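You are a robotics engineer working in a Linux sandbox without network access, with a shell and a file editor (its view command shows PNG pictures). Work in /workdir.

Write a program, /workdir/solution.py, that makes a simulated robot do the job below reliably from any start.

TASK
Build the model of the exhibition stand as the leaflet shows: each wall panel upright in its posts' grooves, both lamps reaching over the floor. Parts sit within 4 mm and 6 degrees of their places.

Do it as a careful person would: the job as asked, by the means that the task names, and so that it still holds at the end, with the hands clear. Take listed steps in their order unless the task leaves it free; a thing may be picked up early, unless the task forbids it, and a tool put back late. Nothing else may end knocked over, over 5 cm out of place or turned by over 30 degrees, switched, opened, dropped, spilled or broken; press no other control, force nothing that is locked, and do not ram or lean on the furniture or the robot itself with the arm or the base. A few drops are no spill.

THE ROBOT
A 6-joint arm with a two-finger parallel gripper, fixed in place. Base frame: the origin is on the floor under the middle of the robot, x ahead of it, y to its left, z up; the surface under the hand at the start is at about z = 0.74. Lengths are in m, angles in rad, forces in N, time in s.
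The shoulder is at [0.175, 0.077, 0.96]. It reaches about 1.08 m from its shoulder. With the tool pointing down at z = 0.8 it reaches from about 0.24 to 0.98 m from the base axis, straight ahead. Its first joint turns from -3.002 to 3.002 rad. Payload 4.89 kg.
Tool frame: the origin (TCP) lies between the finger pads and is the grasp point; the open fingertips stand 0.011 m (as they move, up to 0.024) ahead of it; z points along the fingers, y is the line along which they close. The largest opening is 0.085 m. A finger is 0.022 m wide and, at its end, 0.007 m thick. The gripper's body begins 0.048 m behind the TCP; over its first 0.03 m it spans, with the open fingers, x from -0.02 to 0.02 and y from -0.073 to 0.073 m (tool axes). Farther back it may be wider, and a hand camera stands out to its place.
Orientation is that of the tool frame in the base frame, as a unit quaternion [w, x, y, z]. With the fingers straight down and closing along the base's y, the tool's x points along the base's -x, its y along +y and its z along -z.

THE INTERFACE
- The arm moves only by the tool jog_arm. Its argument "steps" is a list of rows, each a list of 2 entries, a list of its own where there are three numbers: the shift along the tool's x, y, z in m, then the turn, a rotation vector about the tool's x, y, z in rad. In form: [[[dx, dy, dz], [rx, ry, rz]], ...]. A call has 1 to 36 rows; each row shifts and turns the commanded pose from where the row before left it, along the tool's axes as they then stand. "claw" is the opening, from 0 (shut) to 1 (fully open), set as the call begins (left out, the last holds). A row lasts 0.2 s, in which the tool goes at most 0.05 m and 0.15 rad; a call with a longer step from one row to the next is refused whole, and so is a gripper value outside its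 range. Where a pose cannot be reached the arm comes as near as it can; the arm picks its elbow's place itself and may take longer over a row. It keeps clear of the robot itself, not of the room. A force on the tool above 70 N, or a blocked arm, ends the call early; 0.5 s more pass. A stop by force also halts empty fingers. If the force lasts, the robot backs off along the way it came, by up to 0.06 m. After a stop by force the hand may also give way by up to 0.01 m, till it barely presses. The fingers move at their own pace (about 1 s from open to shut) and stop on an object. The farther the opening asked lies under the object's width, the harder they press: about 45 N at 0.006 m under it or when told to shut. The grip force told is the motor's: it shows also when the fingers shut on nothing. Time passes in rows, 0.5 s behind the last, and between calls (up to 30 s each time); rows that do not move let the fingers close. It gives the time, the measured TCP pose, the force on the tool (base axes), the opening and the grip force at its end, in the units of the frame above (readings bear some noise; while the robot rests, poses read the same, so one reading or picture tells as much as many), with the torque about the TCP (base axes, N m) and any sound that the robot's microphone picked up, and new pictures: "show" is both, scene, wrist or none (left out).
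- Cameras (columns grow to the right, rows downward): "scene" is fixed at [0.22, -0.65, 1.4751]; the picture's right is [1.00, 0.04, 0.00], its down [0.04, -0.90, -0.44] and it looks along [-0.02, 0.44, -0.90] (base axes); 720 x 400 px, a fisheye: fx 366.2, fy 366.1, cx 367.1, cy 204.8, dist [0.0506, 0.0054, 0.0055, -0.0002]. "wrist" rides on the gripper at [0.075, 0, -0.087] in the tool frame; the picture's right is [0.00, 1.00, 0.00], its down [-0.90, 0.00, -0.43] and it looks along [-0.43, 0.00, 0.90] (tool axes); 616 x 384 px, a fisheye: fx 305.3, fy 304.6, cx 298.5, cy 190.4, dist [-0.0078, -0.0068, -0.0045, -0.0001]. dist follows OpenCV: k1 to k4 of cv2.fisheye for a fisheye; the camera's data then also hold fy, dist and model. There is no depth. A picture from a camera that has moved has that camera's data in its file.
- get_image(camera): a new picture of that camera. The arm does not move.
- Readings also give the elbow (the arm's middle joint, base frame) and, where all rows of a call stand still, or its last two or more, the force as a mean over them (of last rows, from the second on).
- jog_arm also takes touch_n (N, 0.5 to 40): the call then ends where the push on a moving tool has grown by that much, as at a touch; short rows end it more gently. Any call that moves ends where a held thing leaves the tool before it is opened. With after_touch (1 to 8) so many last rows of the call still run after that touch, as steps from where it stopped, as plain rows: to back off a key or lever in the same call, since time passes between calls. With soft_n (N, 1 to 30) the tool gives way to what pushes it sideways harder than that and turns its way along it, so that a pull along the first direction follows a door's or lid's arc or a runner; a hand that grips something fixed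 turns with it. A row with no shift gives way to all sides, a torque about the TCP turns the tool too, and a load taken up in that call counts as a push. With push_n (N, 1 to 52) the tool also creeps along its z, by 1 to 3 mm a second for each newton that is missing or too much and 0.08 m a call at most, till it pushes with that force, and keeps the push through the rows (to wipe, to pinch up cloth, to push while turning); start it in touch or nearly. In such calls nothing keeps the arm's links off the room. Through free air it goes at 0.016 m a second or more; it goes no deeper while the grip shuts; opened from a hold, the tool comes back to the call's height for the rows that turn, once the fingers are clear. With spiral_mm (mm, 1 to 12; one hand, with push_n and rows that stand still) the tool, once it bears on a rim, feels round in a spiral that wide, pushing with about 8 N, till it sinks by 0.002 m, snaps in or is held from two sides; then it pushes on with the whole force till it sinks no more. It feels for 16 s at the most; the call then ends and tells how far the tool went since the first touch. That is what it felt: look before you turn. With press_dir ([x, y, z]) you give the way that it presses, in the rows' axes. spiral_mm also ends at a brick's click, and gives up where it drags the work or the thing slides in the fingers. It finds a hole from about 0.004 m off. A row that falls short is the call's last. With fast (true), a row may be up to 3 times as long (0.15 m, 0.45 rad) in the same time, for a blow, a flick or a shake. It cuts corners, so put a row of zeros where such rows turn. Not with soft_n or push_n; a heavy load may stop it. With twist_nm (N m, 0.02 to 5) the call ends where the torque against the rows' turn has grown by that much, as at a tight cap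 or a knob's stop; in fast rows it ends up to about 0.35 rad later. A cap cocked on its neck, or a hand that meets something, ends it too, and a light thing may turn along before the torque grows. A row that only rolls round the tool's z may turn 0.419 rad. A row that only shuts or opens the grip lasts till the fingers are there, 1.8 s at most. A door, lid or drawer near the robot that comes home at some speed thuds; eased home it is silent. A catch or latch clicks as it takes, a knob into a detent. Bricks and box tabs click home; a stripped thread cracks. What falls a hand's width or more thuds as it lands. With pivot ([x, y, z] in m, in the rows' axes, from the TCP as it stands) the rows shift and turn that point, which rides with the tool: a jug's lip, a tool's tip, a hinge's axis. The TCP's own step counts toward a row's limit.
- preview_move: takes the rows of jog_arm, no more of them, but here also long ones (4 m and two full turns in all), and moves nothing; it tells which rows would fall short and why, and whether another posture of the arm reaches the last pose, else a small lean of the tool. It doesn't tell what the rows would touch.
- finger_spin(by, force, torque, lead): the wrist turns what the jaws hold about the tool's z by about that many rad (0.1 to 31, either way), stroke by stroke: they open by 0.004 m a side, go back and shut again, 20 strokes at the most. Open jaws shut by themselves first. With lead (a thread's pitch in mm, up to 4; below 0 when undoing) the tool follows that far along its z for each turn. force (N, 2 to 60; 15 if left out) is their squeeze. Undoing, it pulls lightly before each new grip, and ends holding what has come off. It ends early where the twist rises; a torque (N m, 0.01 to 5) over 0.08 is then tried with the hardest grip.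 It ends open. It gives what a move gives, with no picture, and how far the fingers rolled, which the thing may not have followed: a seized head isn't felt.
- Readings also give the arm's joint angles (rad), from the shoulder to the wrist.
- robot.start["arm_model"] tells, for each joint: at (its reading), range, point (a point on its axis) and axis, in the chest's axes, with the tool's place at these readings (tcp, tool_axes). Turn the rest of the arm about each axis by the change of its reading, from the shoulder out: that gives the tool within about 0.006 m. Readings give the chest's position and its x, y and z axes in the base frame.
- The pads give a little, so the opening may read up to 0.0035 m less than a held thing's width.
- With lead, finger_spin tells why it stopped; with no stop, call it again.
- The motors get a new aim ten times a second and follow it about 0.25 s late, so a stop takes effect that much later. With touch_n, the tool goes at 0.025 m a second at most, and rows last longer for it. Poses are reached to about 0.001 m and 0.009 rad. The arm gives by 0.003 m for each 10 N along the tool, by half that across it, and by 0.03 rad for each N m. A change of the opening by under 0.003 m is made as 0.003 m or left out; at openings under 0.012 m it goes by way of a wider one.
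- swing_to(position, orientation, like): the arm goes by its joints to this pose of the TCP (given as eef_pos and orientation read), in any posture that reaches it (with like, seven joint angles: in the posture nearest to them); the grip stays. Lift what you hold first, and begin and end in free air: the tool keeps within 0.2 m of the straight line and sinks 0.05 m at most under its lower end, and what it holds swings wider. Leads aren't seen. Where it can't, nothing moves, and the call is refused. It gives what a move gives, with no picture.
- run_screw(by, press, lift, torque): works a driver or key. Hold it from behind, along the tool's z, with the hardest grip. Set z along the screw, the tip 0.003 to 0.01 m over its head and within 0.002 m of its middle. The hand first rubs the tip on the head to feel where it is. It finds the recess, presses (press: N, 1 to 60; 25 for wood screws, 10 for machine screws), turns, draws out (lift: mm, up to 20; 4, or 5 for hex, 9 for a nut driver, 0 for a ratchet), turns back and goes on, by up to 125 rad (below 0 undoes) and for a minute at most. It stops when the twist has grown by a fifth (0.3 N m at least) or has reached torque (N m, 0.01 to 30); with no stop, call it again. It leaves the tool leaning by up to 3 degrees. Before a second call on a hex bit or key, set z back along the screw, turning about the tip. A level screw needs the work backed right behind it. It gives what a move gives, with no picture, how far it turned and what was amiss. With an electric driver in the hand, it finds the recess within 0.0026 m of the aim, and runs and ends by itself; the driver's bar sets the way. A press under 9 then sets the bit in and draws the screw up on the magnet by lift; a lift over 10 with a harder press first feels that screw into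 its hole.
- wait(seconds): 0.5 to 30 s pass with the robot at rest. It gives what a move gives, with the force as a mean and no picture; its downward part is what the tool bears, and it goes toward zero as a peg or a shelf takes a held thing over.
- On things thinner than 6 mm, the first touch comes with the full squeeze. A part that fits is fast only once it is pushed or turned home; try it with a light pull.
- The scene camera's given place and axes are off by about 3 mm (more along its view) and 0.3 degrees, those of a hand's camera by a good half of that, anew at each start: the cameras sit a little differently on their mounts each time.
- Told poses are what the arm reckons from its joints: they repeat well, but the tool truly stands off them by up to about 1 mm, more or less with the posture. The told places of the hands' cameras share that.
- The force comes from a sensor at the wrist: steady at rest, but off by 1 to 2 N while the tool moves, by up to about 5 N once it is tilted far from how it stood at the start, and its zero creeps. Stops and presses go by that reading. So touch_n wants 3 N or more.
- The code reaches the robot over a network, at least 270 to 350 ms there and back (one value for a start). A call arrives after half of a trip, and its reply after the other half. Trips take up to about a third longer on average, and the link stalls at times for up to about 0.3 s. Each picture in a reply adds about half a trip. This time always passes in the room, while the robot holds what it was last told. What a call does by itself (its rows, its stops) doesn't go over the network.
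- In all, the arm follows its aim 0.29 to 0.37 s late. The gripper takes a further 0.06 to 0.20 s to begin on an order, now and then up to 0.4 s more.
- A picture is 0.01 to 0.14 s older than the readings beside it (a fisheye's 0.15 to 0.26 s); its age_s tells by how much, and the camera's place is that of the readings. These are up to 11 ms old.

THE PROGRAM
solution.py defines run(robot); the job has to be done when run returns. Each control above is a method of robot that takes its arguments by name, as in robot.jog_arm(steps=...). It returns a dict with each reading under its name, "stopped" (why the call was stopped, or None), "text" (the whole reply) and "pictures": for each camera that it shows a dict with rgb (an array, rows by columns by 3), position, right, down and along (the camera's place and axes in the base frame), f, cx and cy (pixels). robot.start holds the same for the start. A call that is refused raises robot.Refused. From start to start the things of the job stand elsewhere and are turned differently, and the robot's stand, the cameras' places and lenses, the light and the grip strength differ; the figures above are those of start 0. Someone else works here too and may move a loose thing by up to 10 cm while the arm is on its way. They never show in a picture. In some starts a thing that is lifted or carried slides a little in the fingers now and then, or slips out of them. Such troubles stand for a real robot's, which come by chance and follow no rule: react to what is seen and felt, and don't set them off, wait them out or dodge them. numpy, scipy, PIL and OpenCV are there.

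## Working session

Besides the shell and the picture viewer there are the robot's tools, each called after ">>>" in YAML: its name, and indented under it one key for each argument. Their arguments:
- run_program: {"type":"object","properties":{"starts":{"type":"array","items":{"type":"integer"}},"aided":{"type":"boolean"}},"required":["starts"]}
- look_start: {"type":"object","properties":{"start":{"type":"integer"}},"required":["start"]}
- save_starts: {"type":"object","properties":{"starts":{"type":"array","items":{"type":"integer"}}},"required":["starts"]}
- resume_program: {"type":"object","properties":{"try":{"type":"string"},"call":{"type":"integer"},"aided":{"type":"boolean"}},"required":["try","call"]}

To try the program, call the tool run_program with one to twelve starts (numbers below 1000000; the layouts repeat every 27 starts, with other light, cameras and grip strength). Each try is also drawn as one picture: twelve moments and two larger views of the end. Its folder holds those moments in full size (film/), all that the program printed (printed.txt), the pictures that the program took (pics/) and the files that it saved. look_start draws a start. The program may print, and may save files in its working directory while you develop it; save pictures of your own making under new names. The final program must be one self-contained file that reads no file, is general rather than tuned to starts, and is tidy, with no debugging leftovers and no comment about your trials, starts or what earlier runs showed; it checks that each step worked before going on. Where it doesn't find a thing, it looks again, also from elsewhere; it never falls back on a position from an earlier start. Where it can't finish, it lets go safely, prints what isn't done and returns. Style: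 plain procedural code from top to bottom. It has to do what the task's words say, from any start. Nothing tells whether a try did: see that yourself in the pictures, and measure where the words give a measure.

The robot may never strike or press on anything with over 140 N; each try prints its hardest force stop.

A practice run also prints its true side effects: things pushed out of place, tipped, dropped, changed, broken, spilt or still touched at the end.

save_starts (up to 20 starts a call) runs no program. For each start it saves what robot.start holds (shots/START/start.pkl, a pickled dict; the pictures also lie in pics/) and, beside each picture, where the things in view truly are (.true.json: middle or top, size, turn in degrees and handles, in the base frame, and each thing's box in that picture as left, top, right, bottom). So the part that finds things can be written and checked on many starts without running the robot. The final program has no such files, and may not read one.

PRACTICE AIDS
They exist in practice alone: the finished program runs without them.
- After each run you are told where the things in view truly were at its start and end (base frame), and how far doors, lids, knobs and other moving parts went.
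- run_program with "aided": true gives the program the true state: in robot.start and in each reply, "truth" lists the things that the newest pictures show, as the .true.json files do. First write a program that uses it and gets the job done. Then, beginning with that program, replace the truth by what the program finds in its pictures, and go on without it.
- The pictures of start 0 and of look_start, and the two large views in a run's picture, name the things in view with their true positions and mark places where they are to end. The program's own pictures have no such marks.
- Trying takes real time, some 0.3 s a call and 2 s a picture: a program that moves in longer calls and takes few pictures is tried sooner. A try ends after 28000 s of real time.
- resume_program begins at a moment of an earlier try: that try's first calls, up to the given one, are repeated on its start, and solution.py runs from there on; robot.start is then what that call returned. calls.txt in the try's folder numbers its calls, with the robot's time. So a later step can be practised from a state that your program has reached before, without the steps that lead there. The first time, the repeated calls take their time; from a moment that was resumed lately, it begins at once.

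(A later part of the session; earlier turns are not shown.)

View /workdir/dev/m.png

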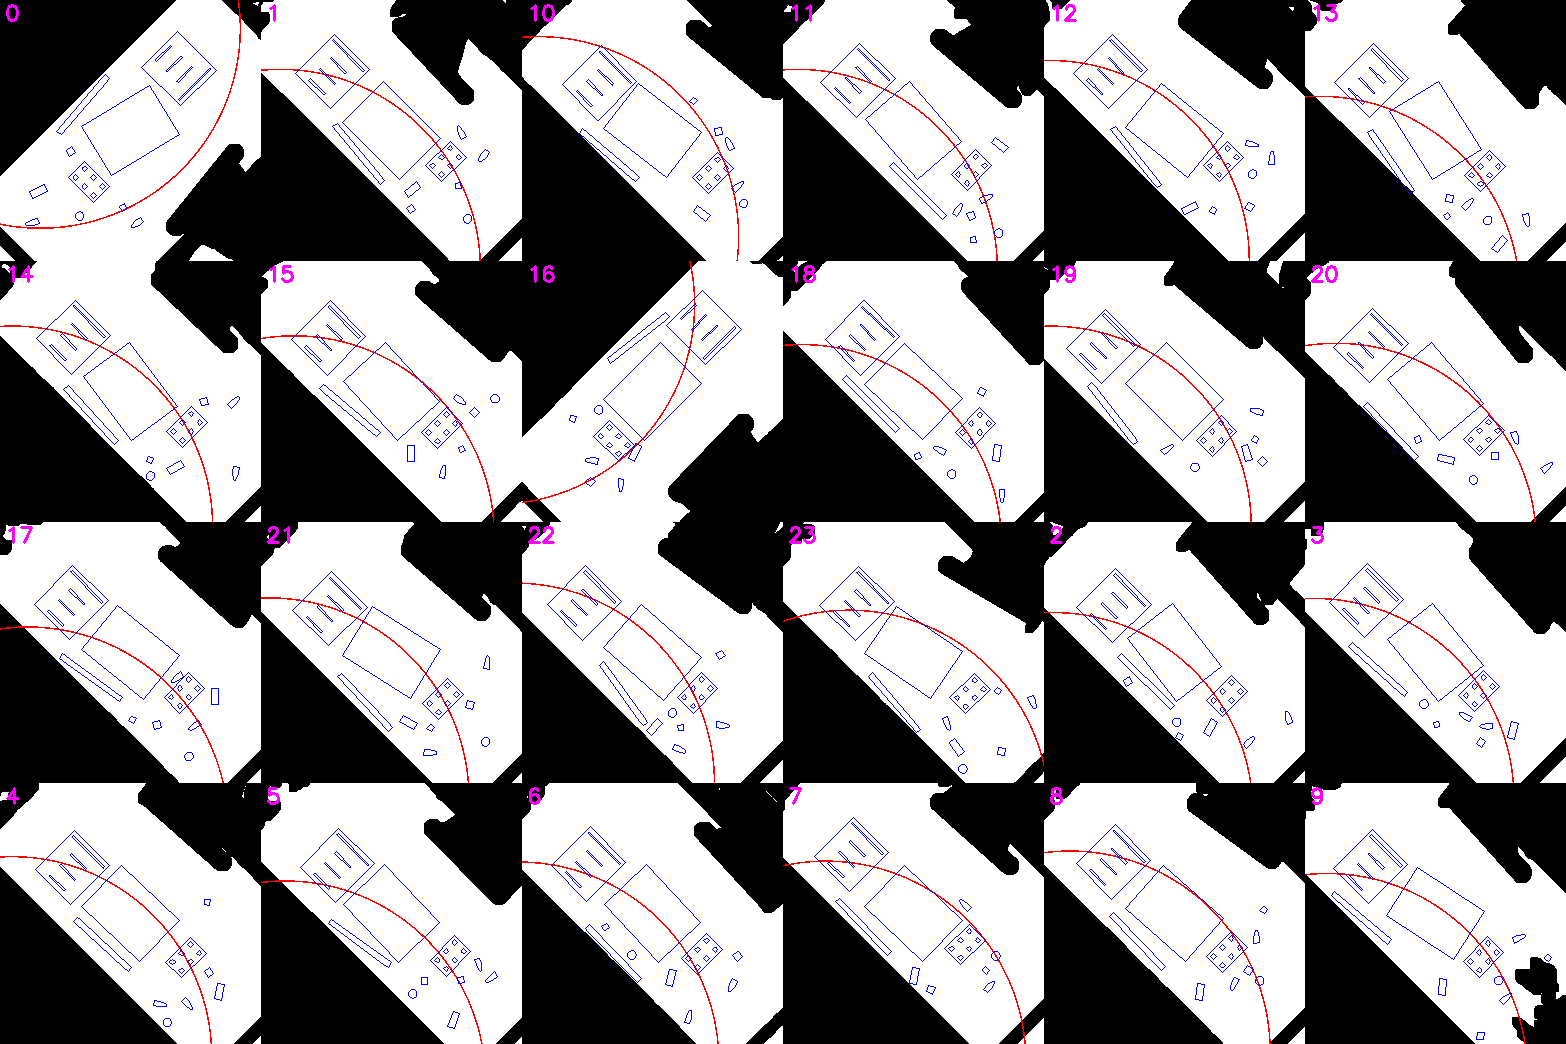

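>>> run_program:
  starts: [245,259,260]
  aided: true

```text
start 245: the program ran to its end; ended at 1556 s after 539 calls; force stops 0; side effects: none; picture: runs/023_start245/film.png
truly, at the start (base frame, m): model floor middle [0.546, 0.641, 0.754], turned -52.0 degrees; grooved post middle [0.704, 0.449, 0.821], turned -45.0 degrees; grooved post middle [0.739, 0.414, 0.821], turned -45.0 degrees; grooved post middle [0.739, 0.484, 0.821], turned -45.0 degrees; grooved post middle [0.774, 0.449, 0.821], turned -45.0 degrees; grooved post middle [0.774, 0.52, 0.821], turned -45.0 degrees; grooved post middle [0.81, 0.484, 0.821], turned -45.0 degrees; white wall panel middle [0.242, 0.765, 0.804], turned -45.0 degrees; orange wall panel middle [0.284, 0.807, 0.804], turned -45.0 degrees; teal wall panel middle [0.327, 0.85, 0.804], turned -45.0 degrees; purple wall panel middle [0.366, 0.89, 0.804], turned -45.0 degrees; model counter middle [0.689, 0.341, 0.766], turned -120.0 degrees; model plinth middle [0.567, 0.304, 0.765], turned -37.0 degrees; model tower middle [0.36, 0.525, 0.778], turned -59.0 degrees; model table middle [0.555, 0.361, 0.769], turned 147.0 degrees; fascia beam middle [0.431, 0.524, 0.751], turned -45.0 degrees
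truly, at the end (base frame, m): model floor middle [0.538, 0.633, 0.754], turned -52.0 degrees; grooved post middle [0.639, 0.654, 0.823], turned 38.0 degrees; grooved post middle [0.381, 0.686, 0.823], turned 38.0 degrees; grooved post middle [0.583, 0.726, 0.823], turned -52.0 degrees; grooved post middle [0.696, 0.581, 0.823], turned -52.0 degrees; grooved post middle [0.526, 0.799, 0.823], turned -52.0 degrees; grooved post middle [0.872, 0.548, 0.764], turned -45.0 degrees; white wall panel middle [0.242, 0.765, 0.804], turned -45.0 degrees; orange wall panel middle [0.284, 0.807, 0.804], turned -45.0 degrees; teal wall panel middle [0.327, 0.85, 0.804], turned -45.0 degrees; purple wall panel middle [0.366, 0.89, 0.804], turned -45.0 degrees; model counter middle [0.546, 0.55, 0.788], turned -52.0 degrees; model plinth middle [0.511, 0.726, 0.787], turned 128.0 degrees; model tower middle [0.618, 0.588, 0.8], turned -142.0 degrees; model table middle [0.483, 0.647, 0.791], turned -176.0 degrees; fascia beam middle [0.854, 0.179, 0.751], turned -173.0 degrees
Trouble: the tower slipped out of the fingers.
Trouble: the tower does not go in.
Trouble: the tower slipped out of the fingers.
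Trouble: the arm did not arrive: it fell short.
Trouble: the post is not to be seen.
Trouble: the post was not where it had been.
Trouble: there is no way to bring the post to its place.
Trouble: there is no way to bring the post to its place.
Trouble: there is no way to bring the post to its place.
Trouble: there is no way to bring the post to its place.
Trouble: there is no way to bring the post to its place.
Trouble: there is no way to bring the post to its place.
Trouble: there is no way to bring the post to its place.
Trouble: there is no way to bring the post to its place.
Trouble: there is no way to bring the post to its place.
Trouble: there is no way to bring the post to its place.
Trouble: there is no way to bring the post to its place.
Trouble: there is no way to bring the post to its place.
Trouble: there is no way to bring the post to its place.
Trouble: there is no way to bring the post to its place.
Trouble: there is no way to bring the post to its place.
Trouble: there is no way to bring the post to its place.
Trouble: there is no way to bring the post to its place.
Not done: post, teal panel, white panel, orange panel, purple panel, lamp, lamp, beam.

start 259: the program ran to its end; ended at 953 s after 355 calls; force stops 0; side effects: none; picture: runs/023_start259/film.png
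truly, at the start (base frame, m): model floor middle [0.691, -0.348, 0.754], turned 45.0 degrees; grooved post middle [0.52, -0.491, 0.821], turned -135.0 degrees; grooved post middle [0.484, -0.527, 0.821], turned -135.0 degrees; grooved post middle [0.555, -0.527, 0.821], turned -135.0 degrees; grooved post middle [0.52, -0.562, 0.821], turned -135.0 degrees; grooved post middle [0.59, -0.562, 0.821], turned -135.0 degrees; grooved post middle [0.555, -0.598, 0.821], turned -135.0 degrees; white wall panel middle [0.836, -0.03, 0.804], turned -135.0 degrees; orange wall panel middle [0.878, -0.072, 0.804], turned -135.0 degrees; teal wall panel middle [0.921, -0.115, 0.804], turned -135.0 degrees; purple wall panel middle [0.96, -0.154, 0.804], turned -135.0 degrees; model counter middle [0.622, -0.593, 0.766], turned -116.0 degrees; model plinth middle [0.373, -0.456, 0.765], turned 167.0 degrees; model tower middle [0.443, -0.711, 0.778], turned -45.0 degrees; model table middle [0.476, -0.421, 0.769], turned 38.0 degrees; fascia beam middle [0.635, -0.134, 0.751], turned 38.0 degrees
truly, at the end (base frame, m): model floor middle [0.691, -0.348, 0.754], turned 45.0 degrees; grooved post middle [0.659, -0.251, 0.823], turned 135.0 degrees; grooved post middle [0.594, -0.316, 0.823], turned 45.0 degrees; grooved post middle [0.724, -0.185, 0.823], turned -135.0 degrees; grooved post middle [0.529, -0.381, 0.823], turned 135.0 degrees; grooved post middle [0.854, -0.315, 0.823], turned 135.0 degrees; grooved post middle [0.66, -0.511, 0.823], turned 45.0 degrees; white wall panel middle [0.626, -0.283, 0.828], turned -135.0 degrees; orange wall panel middle [0.69, -0.219, 0.828], turned -135.0 degrees; teal wall panel middle [0.562, -0.349, 0.828], turned 45.0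 degrees; purple wall panel middle [0.594, -0.446, 0.828], turned 135.0 degrees; model counter middle [0.773, -0.33, 0.788], turned 45.0 degrees; model plinth middle [0.603, -0.387, 0.787], turned 135.0 degrees; model tower middle [0.727, -0.263, 0.8], turned -45.0 degrees; model table middle [0.685, -0.405, 0.791], turned -11.0 degrees; fascia beam middle [0.757, -0.413, 0.9], turned 45.0 degrees
The stand is built.

start 260: the program ran to its end; ended at 1098 s after 353 calls; force stops 0; side effects: none; picture: runs/023_start260/film.png
truly, at the start (base frame, m): model floor middle [0.47, 0.698, 0.754], turned -39.0 degrees; grooved post middle [0.633, 0.52, 0.821], turned -45.0 degrees; grooved post middle [0.668, 0.485, 0.821], turned -45.0 degrees; grooved post middle [0.668, 0.555, 0.821], turned -45.0 degrees; grooved post middle [0.703, 0.52, 0.821], turned -45.0 degrees; grooved post middle [0.703, 0.591, 0.821], turned -45.0 degrees; grooved post middle [0.739, 0.555, 0.821], turned -45.0 degrees; white wall panel middle [0.171, 0.836, 0.804], turned -45.0 degrees; orange wall panel middle [0.213, 0.878, 0.804], turned -45.0 degrees; teal wall panel middle [0.256, 0.921, 0.804], turned -45.0 degrees; purple wall panel middle [0.295, 0.96, 0.804], turned -45.0 degrees; model counter middle [0.808, 0.523, 0.766], turned -91.0 degrees; model plinth middle [0.479, 0.43, 0.765], turned -119.0 degrees; model tower middle [0.576, 0.408, 0.778], turned 104.0 degrees; model table middle [0.704, 0.282, 0.769], turned 48.0 degrees; fascia beam middle [0.312, 0.596, 0.751], turned 144.0 degrees
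truly, at the end (base frame, m): model floor middle [0.458, 0.681, 0.754], turned -39.0 degrees; grooved post middle [0.623, 0.665, 0.823], turned 51.0 degrees; grooved post middle [0.507, 0.522, 0.823], turned 51.0 degrees; grooved post middle [0.552, 0.723, 0.823], turned -39.0 degrees; grooved post middle [0.294, 0.697, 0.823], turned -39.0 degrees; grooved post middle [0.481, 0.782, 0.823], turned -39.0 degrees; white wall panel middle [0.518, 0.752, 0.828], turned -39.0 degrees; orange wall panel middle [0.588, 0.693, 0.828], turned -39.0 degrees; teal wall panel middle [0.446, 0.81, 0.828], turned -39.0 degrees; purple wall panel middle [0.352, 0.768, 0.828], turned -129.0 degrees; model counter middle [0.484, 0.602, 0.788], turned 141.0 degrees; model plinth middle [0.411, 0.765, 0.787], turned 141.0 degrees; model tower middle [0.546, 0.654, 0.8], turned 51.0 degrees; model table middle [0.401, 0.683, 0.791], turned 101.0 degrees; fascia beam middle [0.4, 0.61, 0.9], turned -39.0 degrees; model lamp middle [0.472, 0.77, 0.9], turned -39.0 degrees
The stand is built.
```

```bash
cd /workdir/runs/023_start245; grep -v "  best\|steer" log.txt | cut -c1-190 | awk 'NR<=150'
```

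```text
[18]   calibrate 15 [545.6 640.2 738.5] yaw -51.7 tilt [0.1 0. ] [ 2.47  0.86 -1.96] [ 0.09 -0.    0.19]
[18]   confirm post 8 0.64 [1.1  0.17 0.08] [ 0.05 -0.43 -0.65]
[18]   confirm post 8 0.7 [ 0.88 -0.72 -0.18] [-0.29 -0.37 -2.45]
[18]   confirm post 8 0.6 [-1.91  0.82  0.11] [0.32 0.7  1.89]
[18]   confirm post 8 0.64 [-0.02 -1.42  0.09] [-0.5   0.01 -1.  ]
[18]   confirm post 8 0.63 [-0.85  0.94  0.15] [0.38 0.33 0.05]
[18]   confirm post 8 0.64 [-0.86  0.47  0.13] [ 0.23  0.4  -2.2 ]
[18]   confirm purple panel 8 0.64 [-0.7  -0.26  0.15] [-2.08  0.45 -0.24]
[18]   confirm teal panel 8 0.76 [-0.33 -0.05 -0.16] [ 1.81 -0.   -0.07]
[18]   confirm orange panel 8 0.73 [-0.36 -0.07  0.18] [ 1.83  0.13 -0.16]
[18]   confirm white panel 8 0.81 [ 0.24 -0.03  0.46] [ 1.79 -0.12 -0.06]
[18] ===== ['plinth'] held None doubt [] 138 s
[19]   plan lamp 9.4 [20.89 -0.   29.98] [-175.73    0.     38.96] 0.04
[21]   confirm lamp 1 0.89 [ 1.25 -0.95  0.87] [-0.13  0.05  0.85]
[25]   took 22.4 [ 0.54 -0.   -0.19] [0. 0. 0.]
[25]   SET_DOWN lamp [649.6 216.2 738.5] yaw -167.9 tilt [0. 0.]
[27]   hold 0.92 [-1.14  0.46  0.87] [ 0.   -0.12  0.06]
[31]   POKE lamp True [ 0.5   0.04 -0.3 ] [-0.36 -0.21  0.28] [-0.8, -0.3, 4.8]
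[33]   confirm lamp 1 0.87 [1.66 0.42 0.19] [-0.15  0.28  0.25]
[33] ===== ['plinth'] held None doubt [] 230 s
[34]   plan beam 0.9 [-60.     0.    32.16] [  0. 180.   0.] 0.028
[35]   confirm beam 1 0.96 [ 0.35  0.67 -0.3 ] [ 0.05 -0.45 -0.04]
[39]   took 9.9 [0.09 0.   0.15] [0.   0.23 0.  ]
[39]   SET_DOWN beam [853.6 180.2 738.5] yaw 7.0 tilt [0. 0.]
[41]   hold 0.57 [-0.86  0.42 -0.43] [ 0.01  0.18 -0.02]
[44]   POKE beam True [ 0.01 -0.41  0.14] [ 0.06 -0.28 -0.06] [-0.2, 0.2, 1.7]
[46]   confirm beam 1 0.96 [-0.1  -0.68 -1.38] [ 0.03 -0.5  -0.14]
[46] ===== ['plinth'] held None doubt [] 312 s
[46]   DRAW [-26.59 -35.06  -0.  ] [545.6 640.2 738.5] yaw -51.7 tilt [0. 0.]
[47]   floor True 0.98 [-0.48  0.16  0.16] [-0.01 -0.02  0.  ]
[53]   drawn [-27.18 -37.26   0.  ] [0. 0. 0.] [518.3 603.  738.5] yaw -51.7 tilt [0. 0.]
[53] ===== ['plinth'] held None doubt ['floor'] 369 s
[56]   confirm floor 3 0.14 [-9.81  6.48 -0.14] [-1.31  0.51  1.01]
[56] ===== ['plinth'] held None doubt [] 381 s
[57]   plan plinth 0.5 [-0.    0.   57.87] [  0. 180.   0.] 0.04
[58]   confirm plinth 1 0.72 [ 1.52 -1.06  1.63] [-0.13 -0.26 -2.78]
[62]   took 22.1 [-0.07  0.    0.27] [ 0.   -0.13  0.  ]
[66]   hold 0.7 [ 0.73  0.44 -0.84] [ 0.16 -0.05 -0.01]
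[66]   floor True 0.93 [ 0.2   0.43 -0.06] [ 0.01  0.05 -0.  ]
[70]   POKE plinth True [ 0.28 -0.01  0.17] [ 0.11 -0.45  0.03] [-0.7, -0.1, 4.5]
[72]   floor True 0.95 [0.29 0.01 0.21] [-0.05 -0.02  0.01]
[72]   confirm plinth 1 0.76 [-0.63  0.08  0.7 ] [-0.09  0.21 -0.04]
[72] ===== ['tower'] held None doubt [] 429 s
[73]   plan tower 0.1 [-0.    0.   67.51] [  0. 180.   0.] 0.046
[74]   confirm tower 1 0.86 [ 0.03  0.73 -0.39] [ 0.04  0.32 -0.03]
[78]   took 28.1 [-0.62  0.   -0.  ] [0.   0.23 0.  ]
[79]    STOPPED stopped in row 27: the held thing left the tool; the commanded pose is now the measured one [0.0, 0.5, 0.8] 0.0
[79]   TROUBLE in do_next the tower slipped out of the fingers
[79] ===== ['tower'] held tower doubt [] 456 s
[81] ===== ['table'] held None doubt ['tower'] 460 s
[84]   confirm tower 3 0.24 [ 1.75 -2.97 -5.39] [ 0.97  1.74 -0.16]
[84] ===== ['tower'] held None doubt [] 483 s
[85]   plan tower 7.3 [-0.   -9.26 71.03] [-110.4   110.4    29.58] 0.046
[87]   confirm tower 1 0.66 [-0.58  0.35  0.32] [ 0.58  0.3  -0.09]
[91]   took 28.1 [-0.   -1.26  0.05] [-0.1  0.  -0. ]
[91]   SET_DOWN tower [421.6 456.2 738.5] yaw -59.5 tilt [0. 0.]
[94]   hold 0.6 [ 0.62  0.37 -0.23] [ 0.02 -0.43 -0.01]
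[100]   POKE tower False [-0.02  0.55  6.61] [ 0.1  -0.42 -0.17] [0.1, -0.1, 1.7]
[102]   hold 0.63 [ 0.23  0.08 -0.42] [-0.1  -0.2   0.09]
[108]   POKE tower False [-0.13  0.26  6.27] [0.2  0.05 0.04] [0.2, 0.2, 1.5]
[110]   hold 0.69 [-0.16 -0.05  0.02] [ 0.08 -0.08 -0.08]
[116]   POKE tower False [0.07 0.93 6.5 ] [ 0.65  0.47 -0.02] [0.0, 0.3, 0.4]
[118]   hold 0.65 [-0.35  0.03  0.36] [ 0.12  0.23 -0.12]
[124]   POKE tower False [0.48 0.86 6.49] [0.13 0.62 0.08] [-0.2, -0.6, 1.2]
[126]   hold 0.7 [-0.09  0.08  0.06] [ 0.03 -0.01 -0.05]
[132]   POKE tower False [0.52 0.67 6.35] [-0.11  0.07 -0.03] [0.2, 0.3, 0.7]
[134]   hold 0.69 [ 0.23  0.01 -0.43] [-0.   -0.25 -0.01]
[140]   POKE tower False [-1.34 -0.27  6.42] [ 0.69  0.29 -0.05] [0.5, 0.0, 1.1]
[142]   hold 0.7 [ 0.06  0.02 -0.26] [ 0.14 -0.11 -0.09]
[148]   POKE tower False [-0.05  1.78  6.53] [ 0.78  0.16 -0.17] [-0.2, -0.9, 1.0]
[150]   hold 0.72 [-0.32  0.06  0.33] [ 0.05  0.36 -0.04]
[156]   POKE tower False [-0.3   0.76  6.15] [0.36 0.32 0.01] [-0.3, -0.4, 0.7]
[160]   confirm tower 1 0.76 [-0.89 -0.77  0.48] [ 0.3  -0.06 -0.64]
[160] ===== ['tower'] held None doubt [] 664 s
[161]   plan tower 0.2 [-0.    0.   67.51] [  0. 180.   0.] 0.046
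[162]   confirm tower 1 0.71 [ 0.22 -0.27 -0.31] [-0.46 -0.14  0.89]
[166]   took 28.1 [0.34 0.   0.71] [ 0.  -0.2  0. ]
[169]   hold 0.69 [-1.35  0.59 -2.84] [ 0.2   0.04 -0.01]
[169]   floor True 0.93 [-0.55  0.14  0.15] [-0.04  0.08  0.06]
[173]   POKE tower False [-0.02 -0.03  8.76] [ 0.86 -0.11  0.1 ] [0.1, 0.6, 1.0]
[176]   hold 0.78 [ 0.59  0.05 -0.89] [ 0.13 -0.24  0.02]
[176]   floor True 0.93 [0.17 0.01 0.08] [ 0.04 -0.07  0.06]
[180]   POKE tower False [-0.07  0.1   9.05] [-0.14  0.49 -0.12] [0.4, -0.1, 0.9]
[183]   hold 0.66 [-0.03  0.04 -1.61] [0.08 0.63 0.06]
[183]   floor True 0.9 [ 0.23 -0.04 -0.05] [-0.06 -0.01 -0.  ]
[186]   POKE tower False [ 0.18  0.23 10.52] [ 0.44  0.07 -0.02] [0.5, -0.2, 1.5]
[189]   hold 0.7 [-0.46  0.1   0.68] [0.01 0.18 0.08]
[189]   floor True 0.92 [ 0.21  0.04 -0.23] [-0.02  0.04 -0.  ]
[194]   POKE tower False [ 0.17 -0.22  4.78] [ 0.3  -0.22 -0.25] [0.3, 0.1, 1.1]
[197]   hold 0.66 [-0.17  0.04  0.25] [0.11 0.1  0.05]
[197]   floor True 0.91 [-0.13  0.09  0.12] [ 0.04  0.01 -0.  ]
[203]   POKE tower False [ 0.43  0.85 10.12] [-0.1  -0.16 -0.05] [0.9, 0.8, 1.9]
[206]   hold 0.68 [-0.05  0.01  0.09] [-0.01  0.05  0.02]
[206]   floor True 0.91 [-0.32 -0.04  0.16] [-0.01  0.01 -0.09]
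[209]   POKE tower False [-0.58 -0.18 10.17] [ 0.13 -0.2   0.03] [0.5, 0.2, 1.2]
[212]   hold 0.65 [-0.12 -0.    0.19] [-0.01  0.08  0.04]
[212]   floor True 0.91 [-0.11 -0.14 -0.1 ] [ 0.   -0.    0.01]
[215]   POKE tower False [0.42 0.68 9.99] [ 0.04 -0.08 -0.02] [0.7, 0.0, 1.2]
[218]   hold 0.65 [ 0.04 -0.02 -0.02] [0.   0.04 0.01]
[218]   floor True 0.89 [-0.01 -0.12  0.1 ] [ 0.01  0.01 -0.02]
[224]   POKE tower False [ 0.88 -0.1   3.9 ] [-0.37 -0.15 -0.01] [0.1, 0.2, 1.1]
[227]   hold 0.66 [-0.02 -0.   -0.04] [ 0.01 -0.09  0.04]
[227]   floor True 0.93 [ 0.23 -0.1   0.02] [-0.03 -0.    0.03]
[232]   POKE tower False [-0.7   0.12  9.71] [-0.02  0.01 -0.08] [0.6, 0.0, 1.1]
[235]   hold 0.65 [-0.06  0.01  0.13] [0.02 0.08 0.02]
[235]   floor True 0.89 [-0.22  0.11 -0.21] [ 0.   -0.   -0.04]
[241]   POKE tower False [-0.39  1.02 10.02] [-0.41 -0.63  0.05] [0.7, -0.5, 1.2]
[244]   hold 0.61 [ 0.23 -0.02 -0.35] [ 0.01 -0.12 -0.01]
[244]   floor True 0.93 [0.2  0.13 0.12] [ 0.04 -0.04 -0.02]
[248]   POKE tower False [-0.35 -0.38 10.13] [0.16 0.05 0.08] [0.6, 0.0, 1.8]
[251]   hold 0.68 [-0.03  0.    0.05] [ 0.02  0.06 -0.01]
[251]   floor True 0.92 [-0.05  0.09 -0.07] [0.   0.02 0.02]
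[254]   POKE tower False [-0.24  1.59 10.24] [ 0.14  0.09 -0.04] [-0.1, 0.2, 0.6]
[257]   hold 0.7 [ 0.03  0.   -0.01] [0.02 0.02 0.01]
[257]   floor True 0.95 [-0.03 -0.18  0.03] [ 0.    0.   -0.01]
[263]   POKE tower False [ 2.15 -0.3   9.83] [-0.03 -0.33 -0.05] [0.8, 0.0, 1.5]
[266]   hold 0.62 [-0.13  0.    0.19] [-0.02  0.06  0.  ]
[266]   floor True 0.93 [ 0.17 -0.03  0.02] [-0.08  0.04 -0.02]
[272]   POKE tower False [ 0.02 -0.68  9.71] [0.11 0.16 0.08] [0.4, -0.6, 0.8]
[273]   TROUBLE in do_next the tower does not go in
[273] ===== ['tower'] held tower doubt [] 885 s
[273]   SET_DOWN tower [420.3 456.3 738.7] yaw -59.2 tilt [0.  0.3]
[274]    STOPPED stopped in row 7: the held thing left the tool; the commanded pose is now the measured one [0.0, 0.3, 0.2] 0.0
[274]    SOUND heard: thud
[274]   TROUBLE in do_next the tower slipped out of the fingers
[274] ===== ['tower'] held tower doubt [] 888 s
[276] ===== ['table'] held None doubt ['tower'] 891 s
[279]   confirm tower 3 0.17 [ 0.75 -0.19 -4.87] [0.14 1.36 2.69]
[279] ===== ['tower'] held None doubt [] 916 s
[280]   plan tower 5.0 [ -0.   -13.43  75.76] [-90.73  90.73  52.38] 0.046
[281]   confirm tower 1 0.93 [-0.68  2.16 -0.43] [0.95 0.07 0.03]
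[285]   took 28.1 [0.   0.66 0.51] [ 0.06 -0.   -0.  ]
[285]   SET_DOWN tower [205.6 672.2 738.5] yaw -25.3 tilt [0. 0.]
[288]   hold 0.87 [-0.19  0.52 -0.32] [ 0.16  0.11 -0.23]
[294]   POKE tower False [ 0.5  -0.5   4.39] [ 0.64 -0.39 -0.23] [0.7, -0.2, -0.3]
[296]   hold 0.83 [3.08 0.12 2.37] [-0.04 -0.32  0.07]
[300]   POKE tower True [-0.42  0.29  0.05] [ 0.27  0.02 -0.25] [1.2, -0.9, -0.1]
[302]   confirm tower 1 0.8 [-0.48  0.64  0.08] [ 1.45  0.16 -0.32]
[302] ===== ['tower'] held None doubt [] 995 s
[303]   plan tower 0.2 [-0.    0.   67.51] [  0. 180.   0.] 0.046
[304]   confirm tower 1 0.94 [ 0.82 -0.85  0.02] [-1.49 -0.02  0.4 ]
[308]   took 28.1 [-0.46  0.    0.33] [ 0. -0.  0.]
[311]   hold 0.72 [-0.31  0.44  0.62] [ 0.27  0.05 -0.06]
[311]   floor True 0.92 [-0.1   0.16  0.05] [-0.1   0.12  0.07]
[315]   POKE tower True [ 0.11  0.04 -0.6 ] [-0.34  0.11 -0.08] [0.6, -0.3, 4.9]
[317]   floor True 0.98 [ 0.12 -0.13 -0.1 ] [ 0.08 -0.    0.  ]
[317]   confirm tower 1 0.93 [-0.28  0.13 -0.39] [-0.06  0.27 -0.17]
[317] ===== ['table'] held None doubt [] 1047 s
[318]   plan table 0.1 [-0.    0.   58.95] [  0. 180.   0.] 0.052
[319]   confirm table 1 0.84 [-0.28  0.49  0.38] [-0.23  0.15 -1.11]
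```

View /workdir/runs/023_start245/film.png

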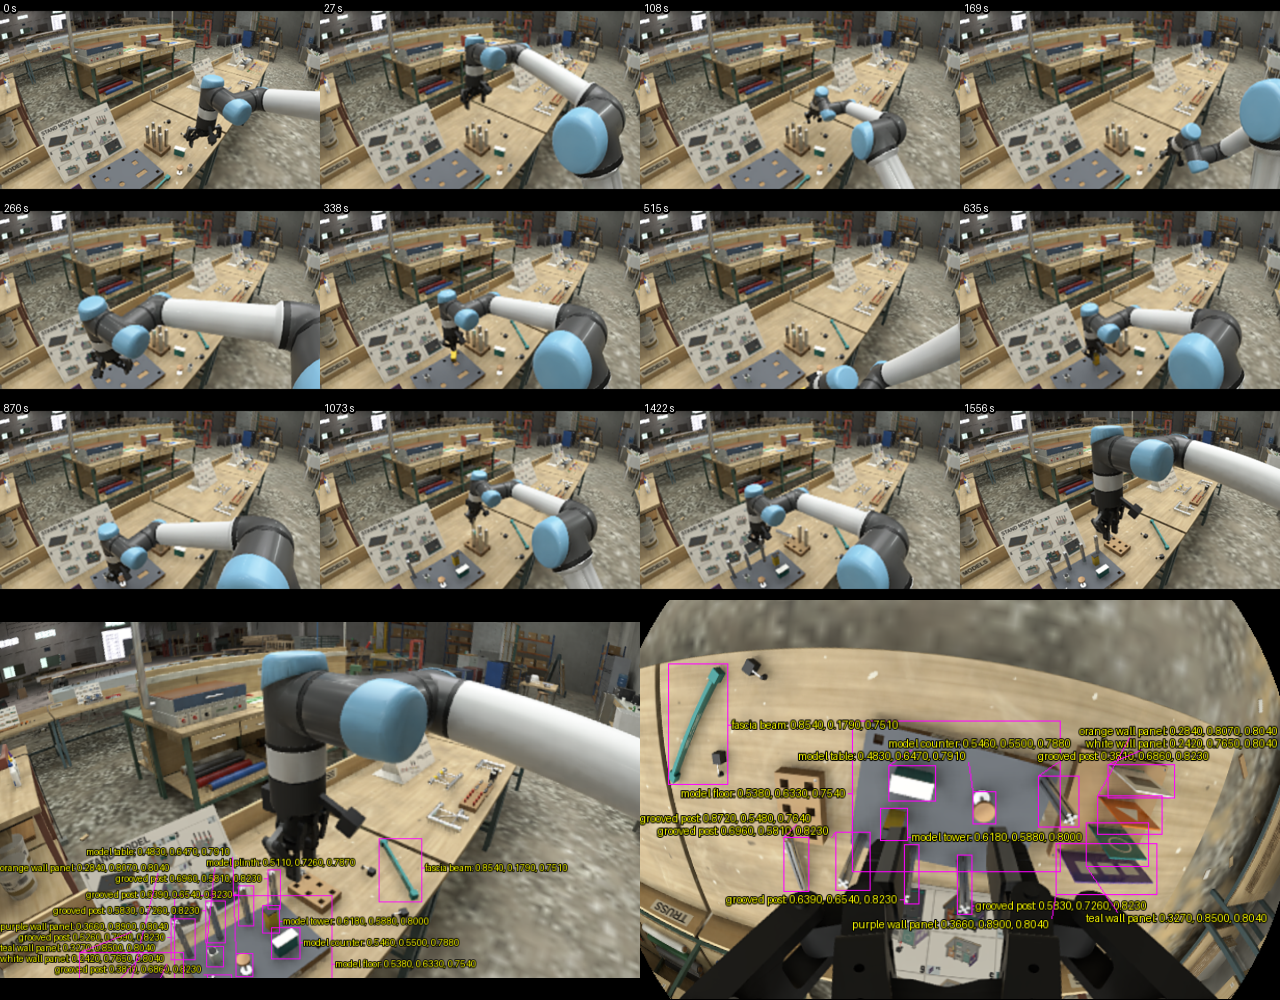

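```bash
cd /workdir/runs/023_start245; wc -l log.txt jogs.txt; grep -n "" log.txt | sed -n '1,400p' | awk -F: '$1>0' | tail -n 90 | cut -c1-220
```

```text
  369 log.txt
  522 jogs.txt
  891 total
280:[455]   best post 0.19 [934.   47.6 766.1] yaw 19.0 tilt [ 0. -0.]
281:[455]   best post 0.26 [771.5 663.8 764.4] yaw -49.7 tilt [43.7 37.1]
282:[455] ===== ['post'] held None doubt [] 1516 s
283:[456]   plan post 0.9 [ -1.06   0.   144.91] [  0. 160.   0.] 0.033
284:[457]   confirm post 1 0.08 [-1.84  1.79 -0.35] [ 0.39 -0.31  3.45]
285:[460]   confirm post 3 0.07 [ 0.89  0.06 -1.15] [ 0.32 -1.64  5.69]
286:[460]   best post 0.14 [1072.8  -77.9  734.7] yaw 75.7 tilt [-0.  0.]
287:[460]   best post 0.28 [1039.5 -141.8  750. ] yaw -46.5 tilt [41.6 39.4]
288:[460]   best post 0.12 [ 977.9 -107.5  766.4] yaw 5.7 tilt [ 0. -0.]
289:[460]   best post 0.19 [1014.7 -136.4  773.6] yaw -47.9 tilt [42.5 38.4]
290:[468]   best post 0.18 [ 566.6 1015.9  738.7] yaw -136.1 tilt [-0.  0.]
291:[468]   best post 0.34 [900.8 780.2 746.2] yaw 131.1 tilt [-43.2 -37.6]
292:[468]   best post 0.22 [980.9  68.9 767.3] yaw -37.4 tilt [0.1 0.1]
293:[468]   best post 0.27 [771.4 663.1 764.6] yaw -48.8 tilt [43.1 37.7]
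294:[468]   TROUBLE in do_next the post was not where it had been
295:[468] ===== ['post'] held None doubt [] 1621 s
296:[469]   plan post 2.7 [ -0.    -0.54 145.05] [-122.05  122.05   10.68] 0.033
297:[470]   confirm post 1 0.78 [-0.81 -0.51  0.48] [-0.19  0.03  0.21]
298:[474]   took 16.1 [0.   1.5  1.01] [ 0.23 -0.    0.  ]
299:[477]   hold 0.84 [ 0.08  0.48 -0.18] [ 0.   -0.31  0.03]
300:[477]   floor True 0.92 [-0.25  0.11 -0.06] [-0.03 -0.01  0.02]
301:[482]   steer 4 [-0.19 -0.02  0.04] [-0.4   0.18 -0.11]
302:[485]   POKE post True [-0.32  0.46 -0.06] [-0.4   0.18 -0.11] [-3.0, -2.4, 6.2]
303:[487]   floor True 0.95 [-0.01 -0.37  0.  ] [-0.    0.   -0.03]
304:[487]   confirm post 1 0.86 [-0.2  -1.08  0.37] [-0.24 -0.1   0.04]
305:[487] ===== ['post'] held None doubt [] 1683 s
306:[488]   plan post 0.3 [ -0.27   0.   145.08] [  0. 175.   0.] 0.033
307:[489]   confirm post 1 0.77 [0.31 0.53 0.17] [ 0.14 -0.12  0.22]
308:[493]   took 16.1 [0.91 0.   0.97] [ 0.   -0.23  0.  ]
309:[496]   hold 0.89 [-0.35  0.54 -0.04] [ 0.25  0.27 -0.02]
310:[496]   floor True 0.92 [ 0.08 -0.16 -0.07] [-0.02 -0.01  0.04]
311:[498]   steer 1 [-0.02  0.1  -0.86] [ 0.02  0.09 -0.18]
312:[501]   POKE post True [ 0.32  0.21 -0.26] [ 0.02  0.09 -0.18] [-0.5, -1.4, 4.2]
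313:[503]   floor True 0.95 [ 0.17 -0.08  0.08] [0.03 0.   0.02]
314:[503]   confirm post 1 0.88 [-1.04  0.14  0.24] [-0.05  0.38  0.01]
315:[503] ===== ['post'] held None doubt [] 1729 s
316:[504]   plan post 0.2 [ -0.    -0.27 145.08] [-124.72  124.72    5.45] 0.033
317:[505]   confirm post 1 0.86 [-0.61 -0.25  0.1 ] [-0.1   0.09  0.17]
318:[509]   took 16.1 [0.   0.86 0.69] [ 0.22 -0.   -0.  ]
319:[512]   hold 0.83 [1.35 0.52 0.95] [ 0.15 -0.45 -0.02]
320:[512]   floor True 0.88 [-0.23 -0.25 -0.07] [-0.02 -0.03 -0.07]
321:[517]   steer 4 [-0.11  0.11 -0.24] [-0.73  0.35 -0.13]
322:[520]   POKE post True [-0.1  -0.57  0.85] [-0.51  0.27  0.01] [-0.8, -1.2, 1.5]
323:[522]   floor True 0.85 [ 0.   -0.5  -0.31] [ 0.02 -0.02  0.06]
324:[522]   confirm post 1 0.72 [ 0.3  -1.06  0.01] [-0.44 -0.24  0.12]
325:[522] ===== ['post'] held None doubt [] 1788 s
326:[523]   plan post 0.1 [ -0.    0.  145.1] [  0. 180.   0.] 0.033
327:[524]   confirm post 1 0.77 [ 0.91  0.25 -0.43] [ 0.07 -0.3  -0.13]
328:[528]   took 16.1 [2.06 0.   0.  ] [ 0.   -0.34  0.  ]
329:[531]   hold 0.63 [1.26 0.53 0.59] [0.08 0.28 0.01]
330:[531]   floor True 0.92 [0.82 0.28 1.02] [ 0.04  0.01 -0.06]
331:[533]   steer 1 [ 0.24 -0.32 -0.48] [-0.22  0.19 -0.06]
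332:[536]   POKE post True [ 0.02 -0.28  0.22] [-0.22  0.19 -0.06] [-0.6, -1.8, 7.1]
333:[538]   floor True 0.92 [-0.06 -0.29 -0.16] [-0.06  0.01 -0.  ]
334:[538]   confirm post 1 0.71 [ 0.09  0.16 -0.42] [-0.05 -0.02 -0.61]
335:[538] ===== ['post'] held None doubt [] 1842 s
336:[538]   TROUBLE in do_next there is no way to bring the post to its place
337:[538] ===== ['post'] held None doubt [] 1844 s
338:[538]   TROUBLE in do_next there is no way to bring the post to its place
339:[538] ===== ['post'] held None doubt [] 1846 s
340:[538]   TROUBLE in do_next there is no way to bring the post to its place
341:[538] ===== ['post'] held None doubt [] 1848 s
342:[538]   TROUBLE in do_next there is no way to bring the post to its place
343:[538] ===== ['post'] held None doubt [] 1851 s
344:[538]   TROUBLE in do_next there is no way to bring the post to its place
345:[538] ===== ['post'] held None doubt [] 1853 s
346:[538]   TROUBLE in do_next there is no way to bring the post to its place
347:[538] ===== ['post'] held None doubt [] 1855 s
348:[538]   TROUBLE in do_next there is no way to bring the post to its place
349:[538] ===== ['post'] held None doubt [] 1857 s
350:[538]   TROUBLE in do_next there is no way to bring the post to its place
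351:[538] ===== ['post'] held None doubt [] 1859 s
352:[538]   TROUBLE in do_next there is no way to bring the post to its place
353:[538] ===== ['post'] held None doubt [] 1862 s
354:[538]   TROUBLE in do_next there is no way to bring the post to its place
355:[538] ===== ['post'] held None doubt [] 1864 s
356:[538]   TROUBLE in do_next there is no way to bring the post to its place
357:[538] ===== ['post'] held None doubt [] 1866 s
358:[538]   TROUBLE in do_next there is no way to bring the post to its place
359:[538] ===== ['post'] held None doubt [] 1868 s
360:[538]   TROUBLE in do_next there is no way to bring the post to its place
361:[538] ===== ['post'] held None doubt [] 1871 s
362:[538]   TROUBLE in do_next there is no way to bring the post to its place
363:[538] ===== ['post'] held None doubt [] 1873 s
364:[538]   TROUBLE in do_next there is no way to bring the post to its place
365:[538] ===== ['post'] held None doubt [] 1875 s
366:[538]   TROUBLE in do_next there is no way to bring the post to its place
367:[538] ===== ['post'] held None doubt [] 1878 s
368:[538]   TROUBLE in do_next there is no way to bring the post to its place
369:[539] END 1898
```

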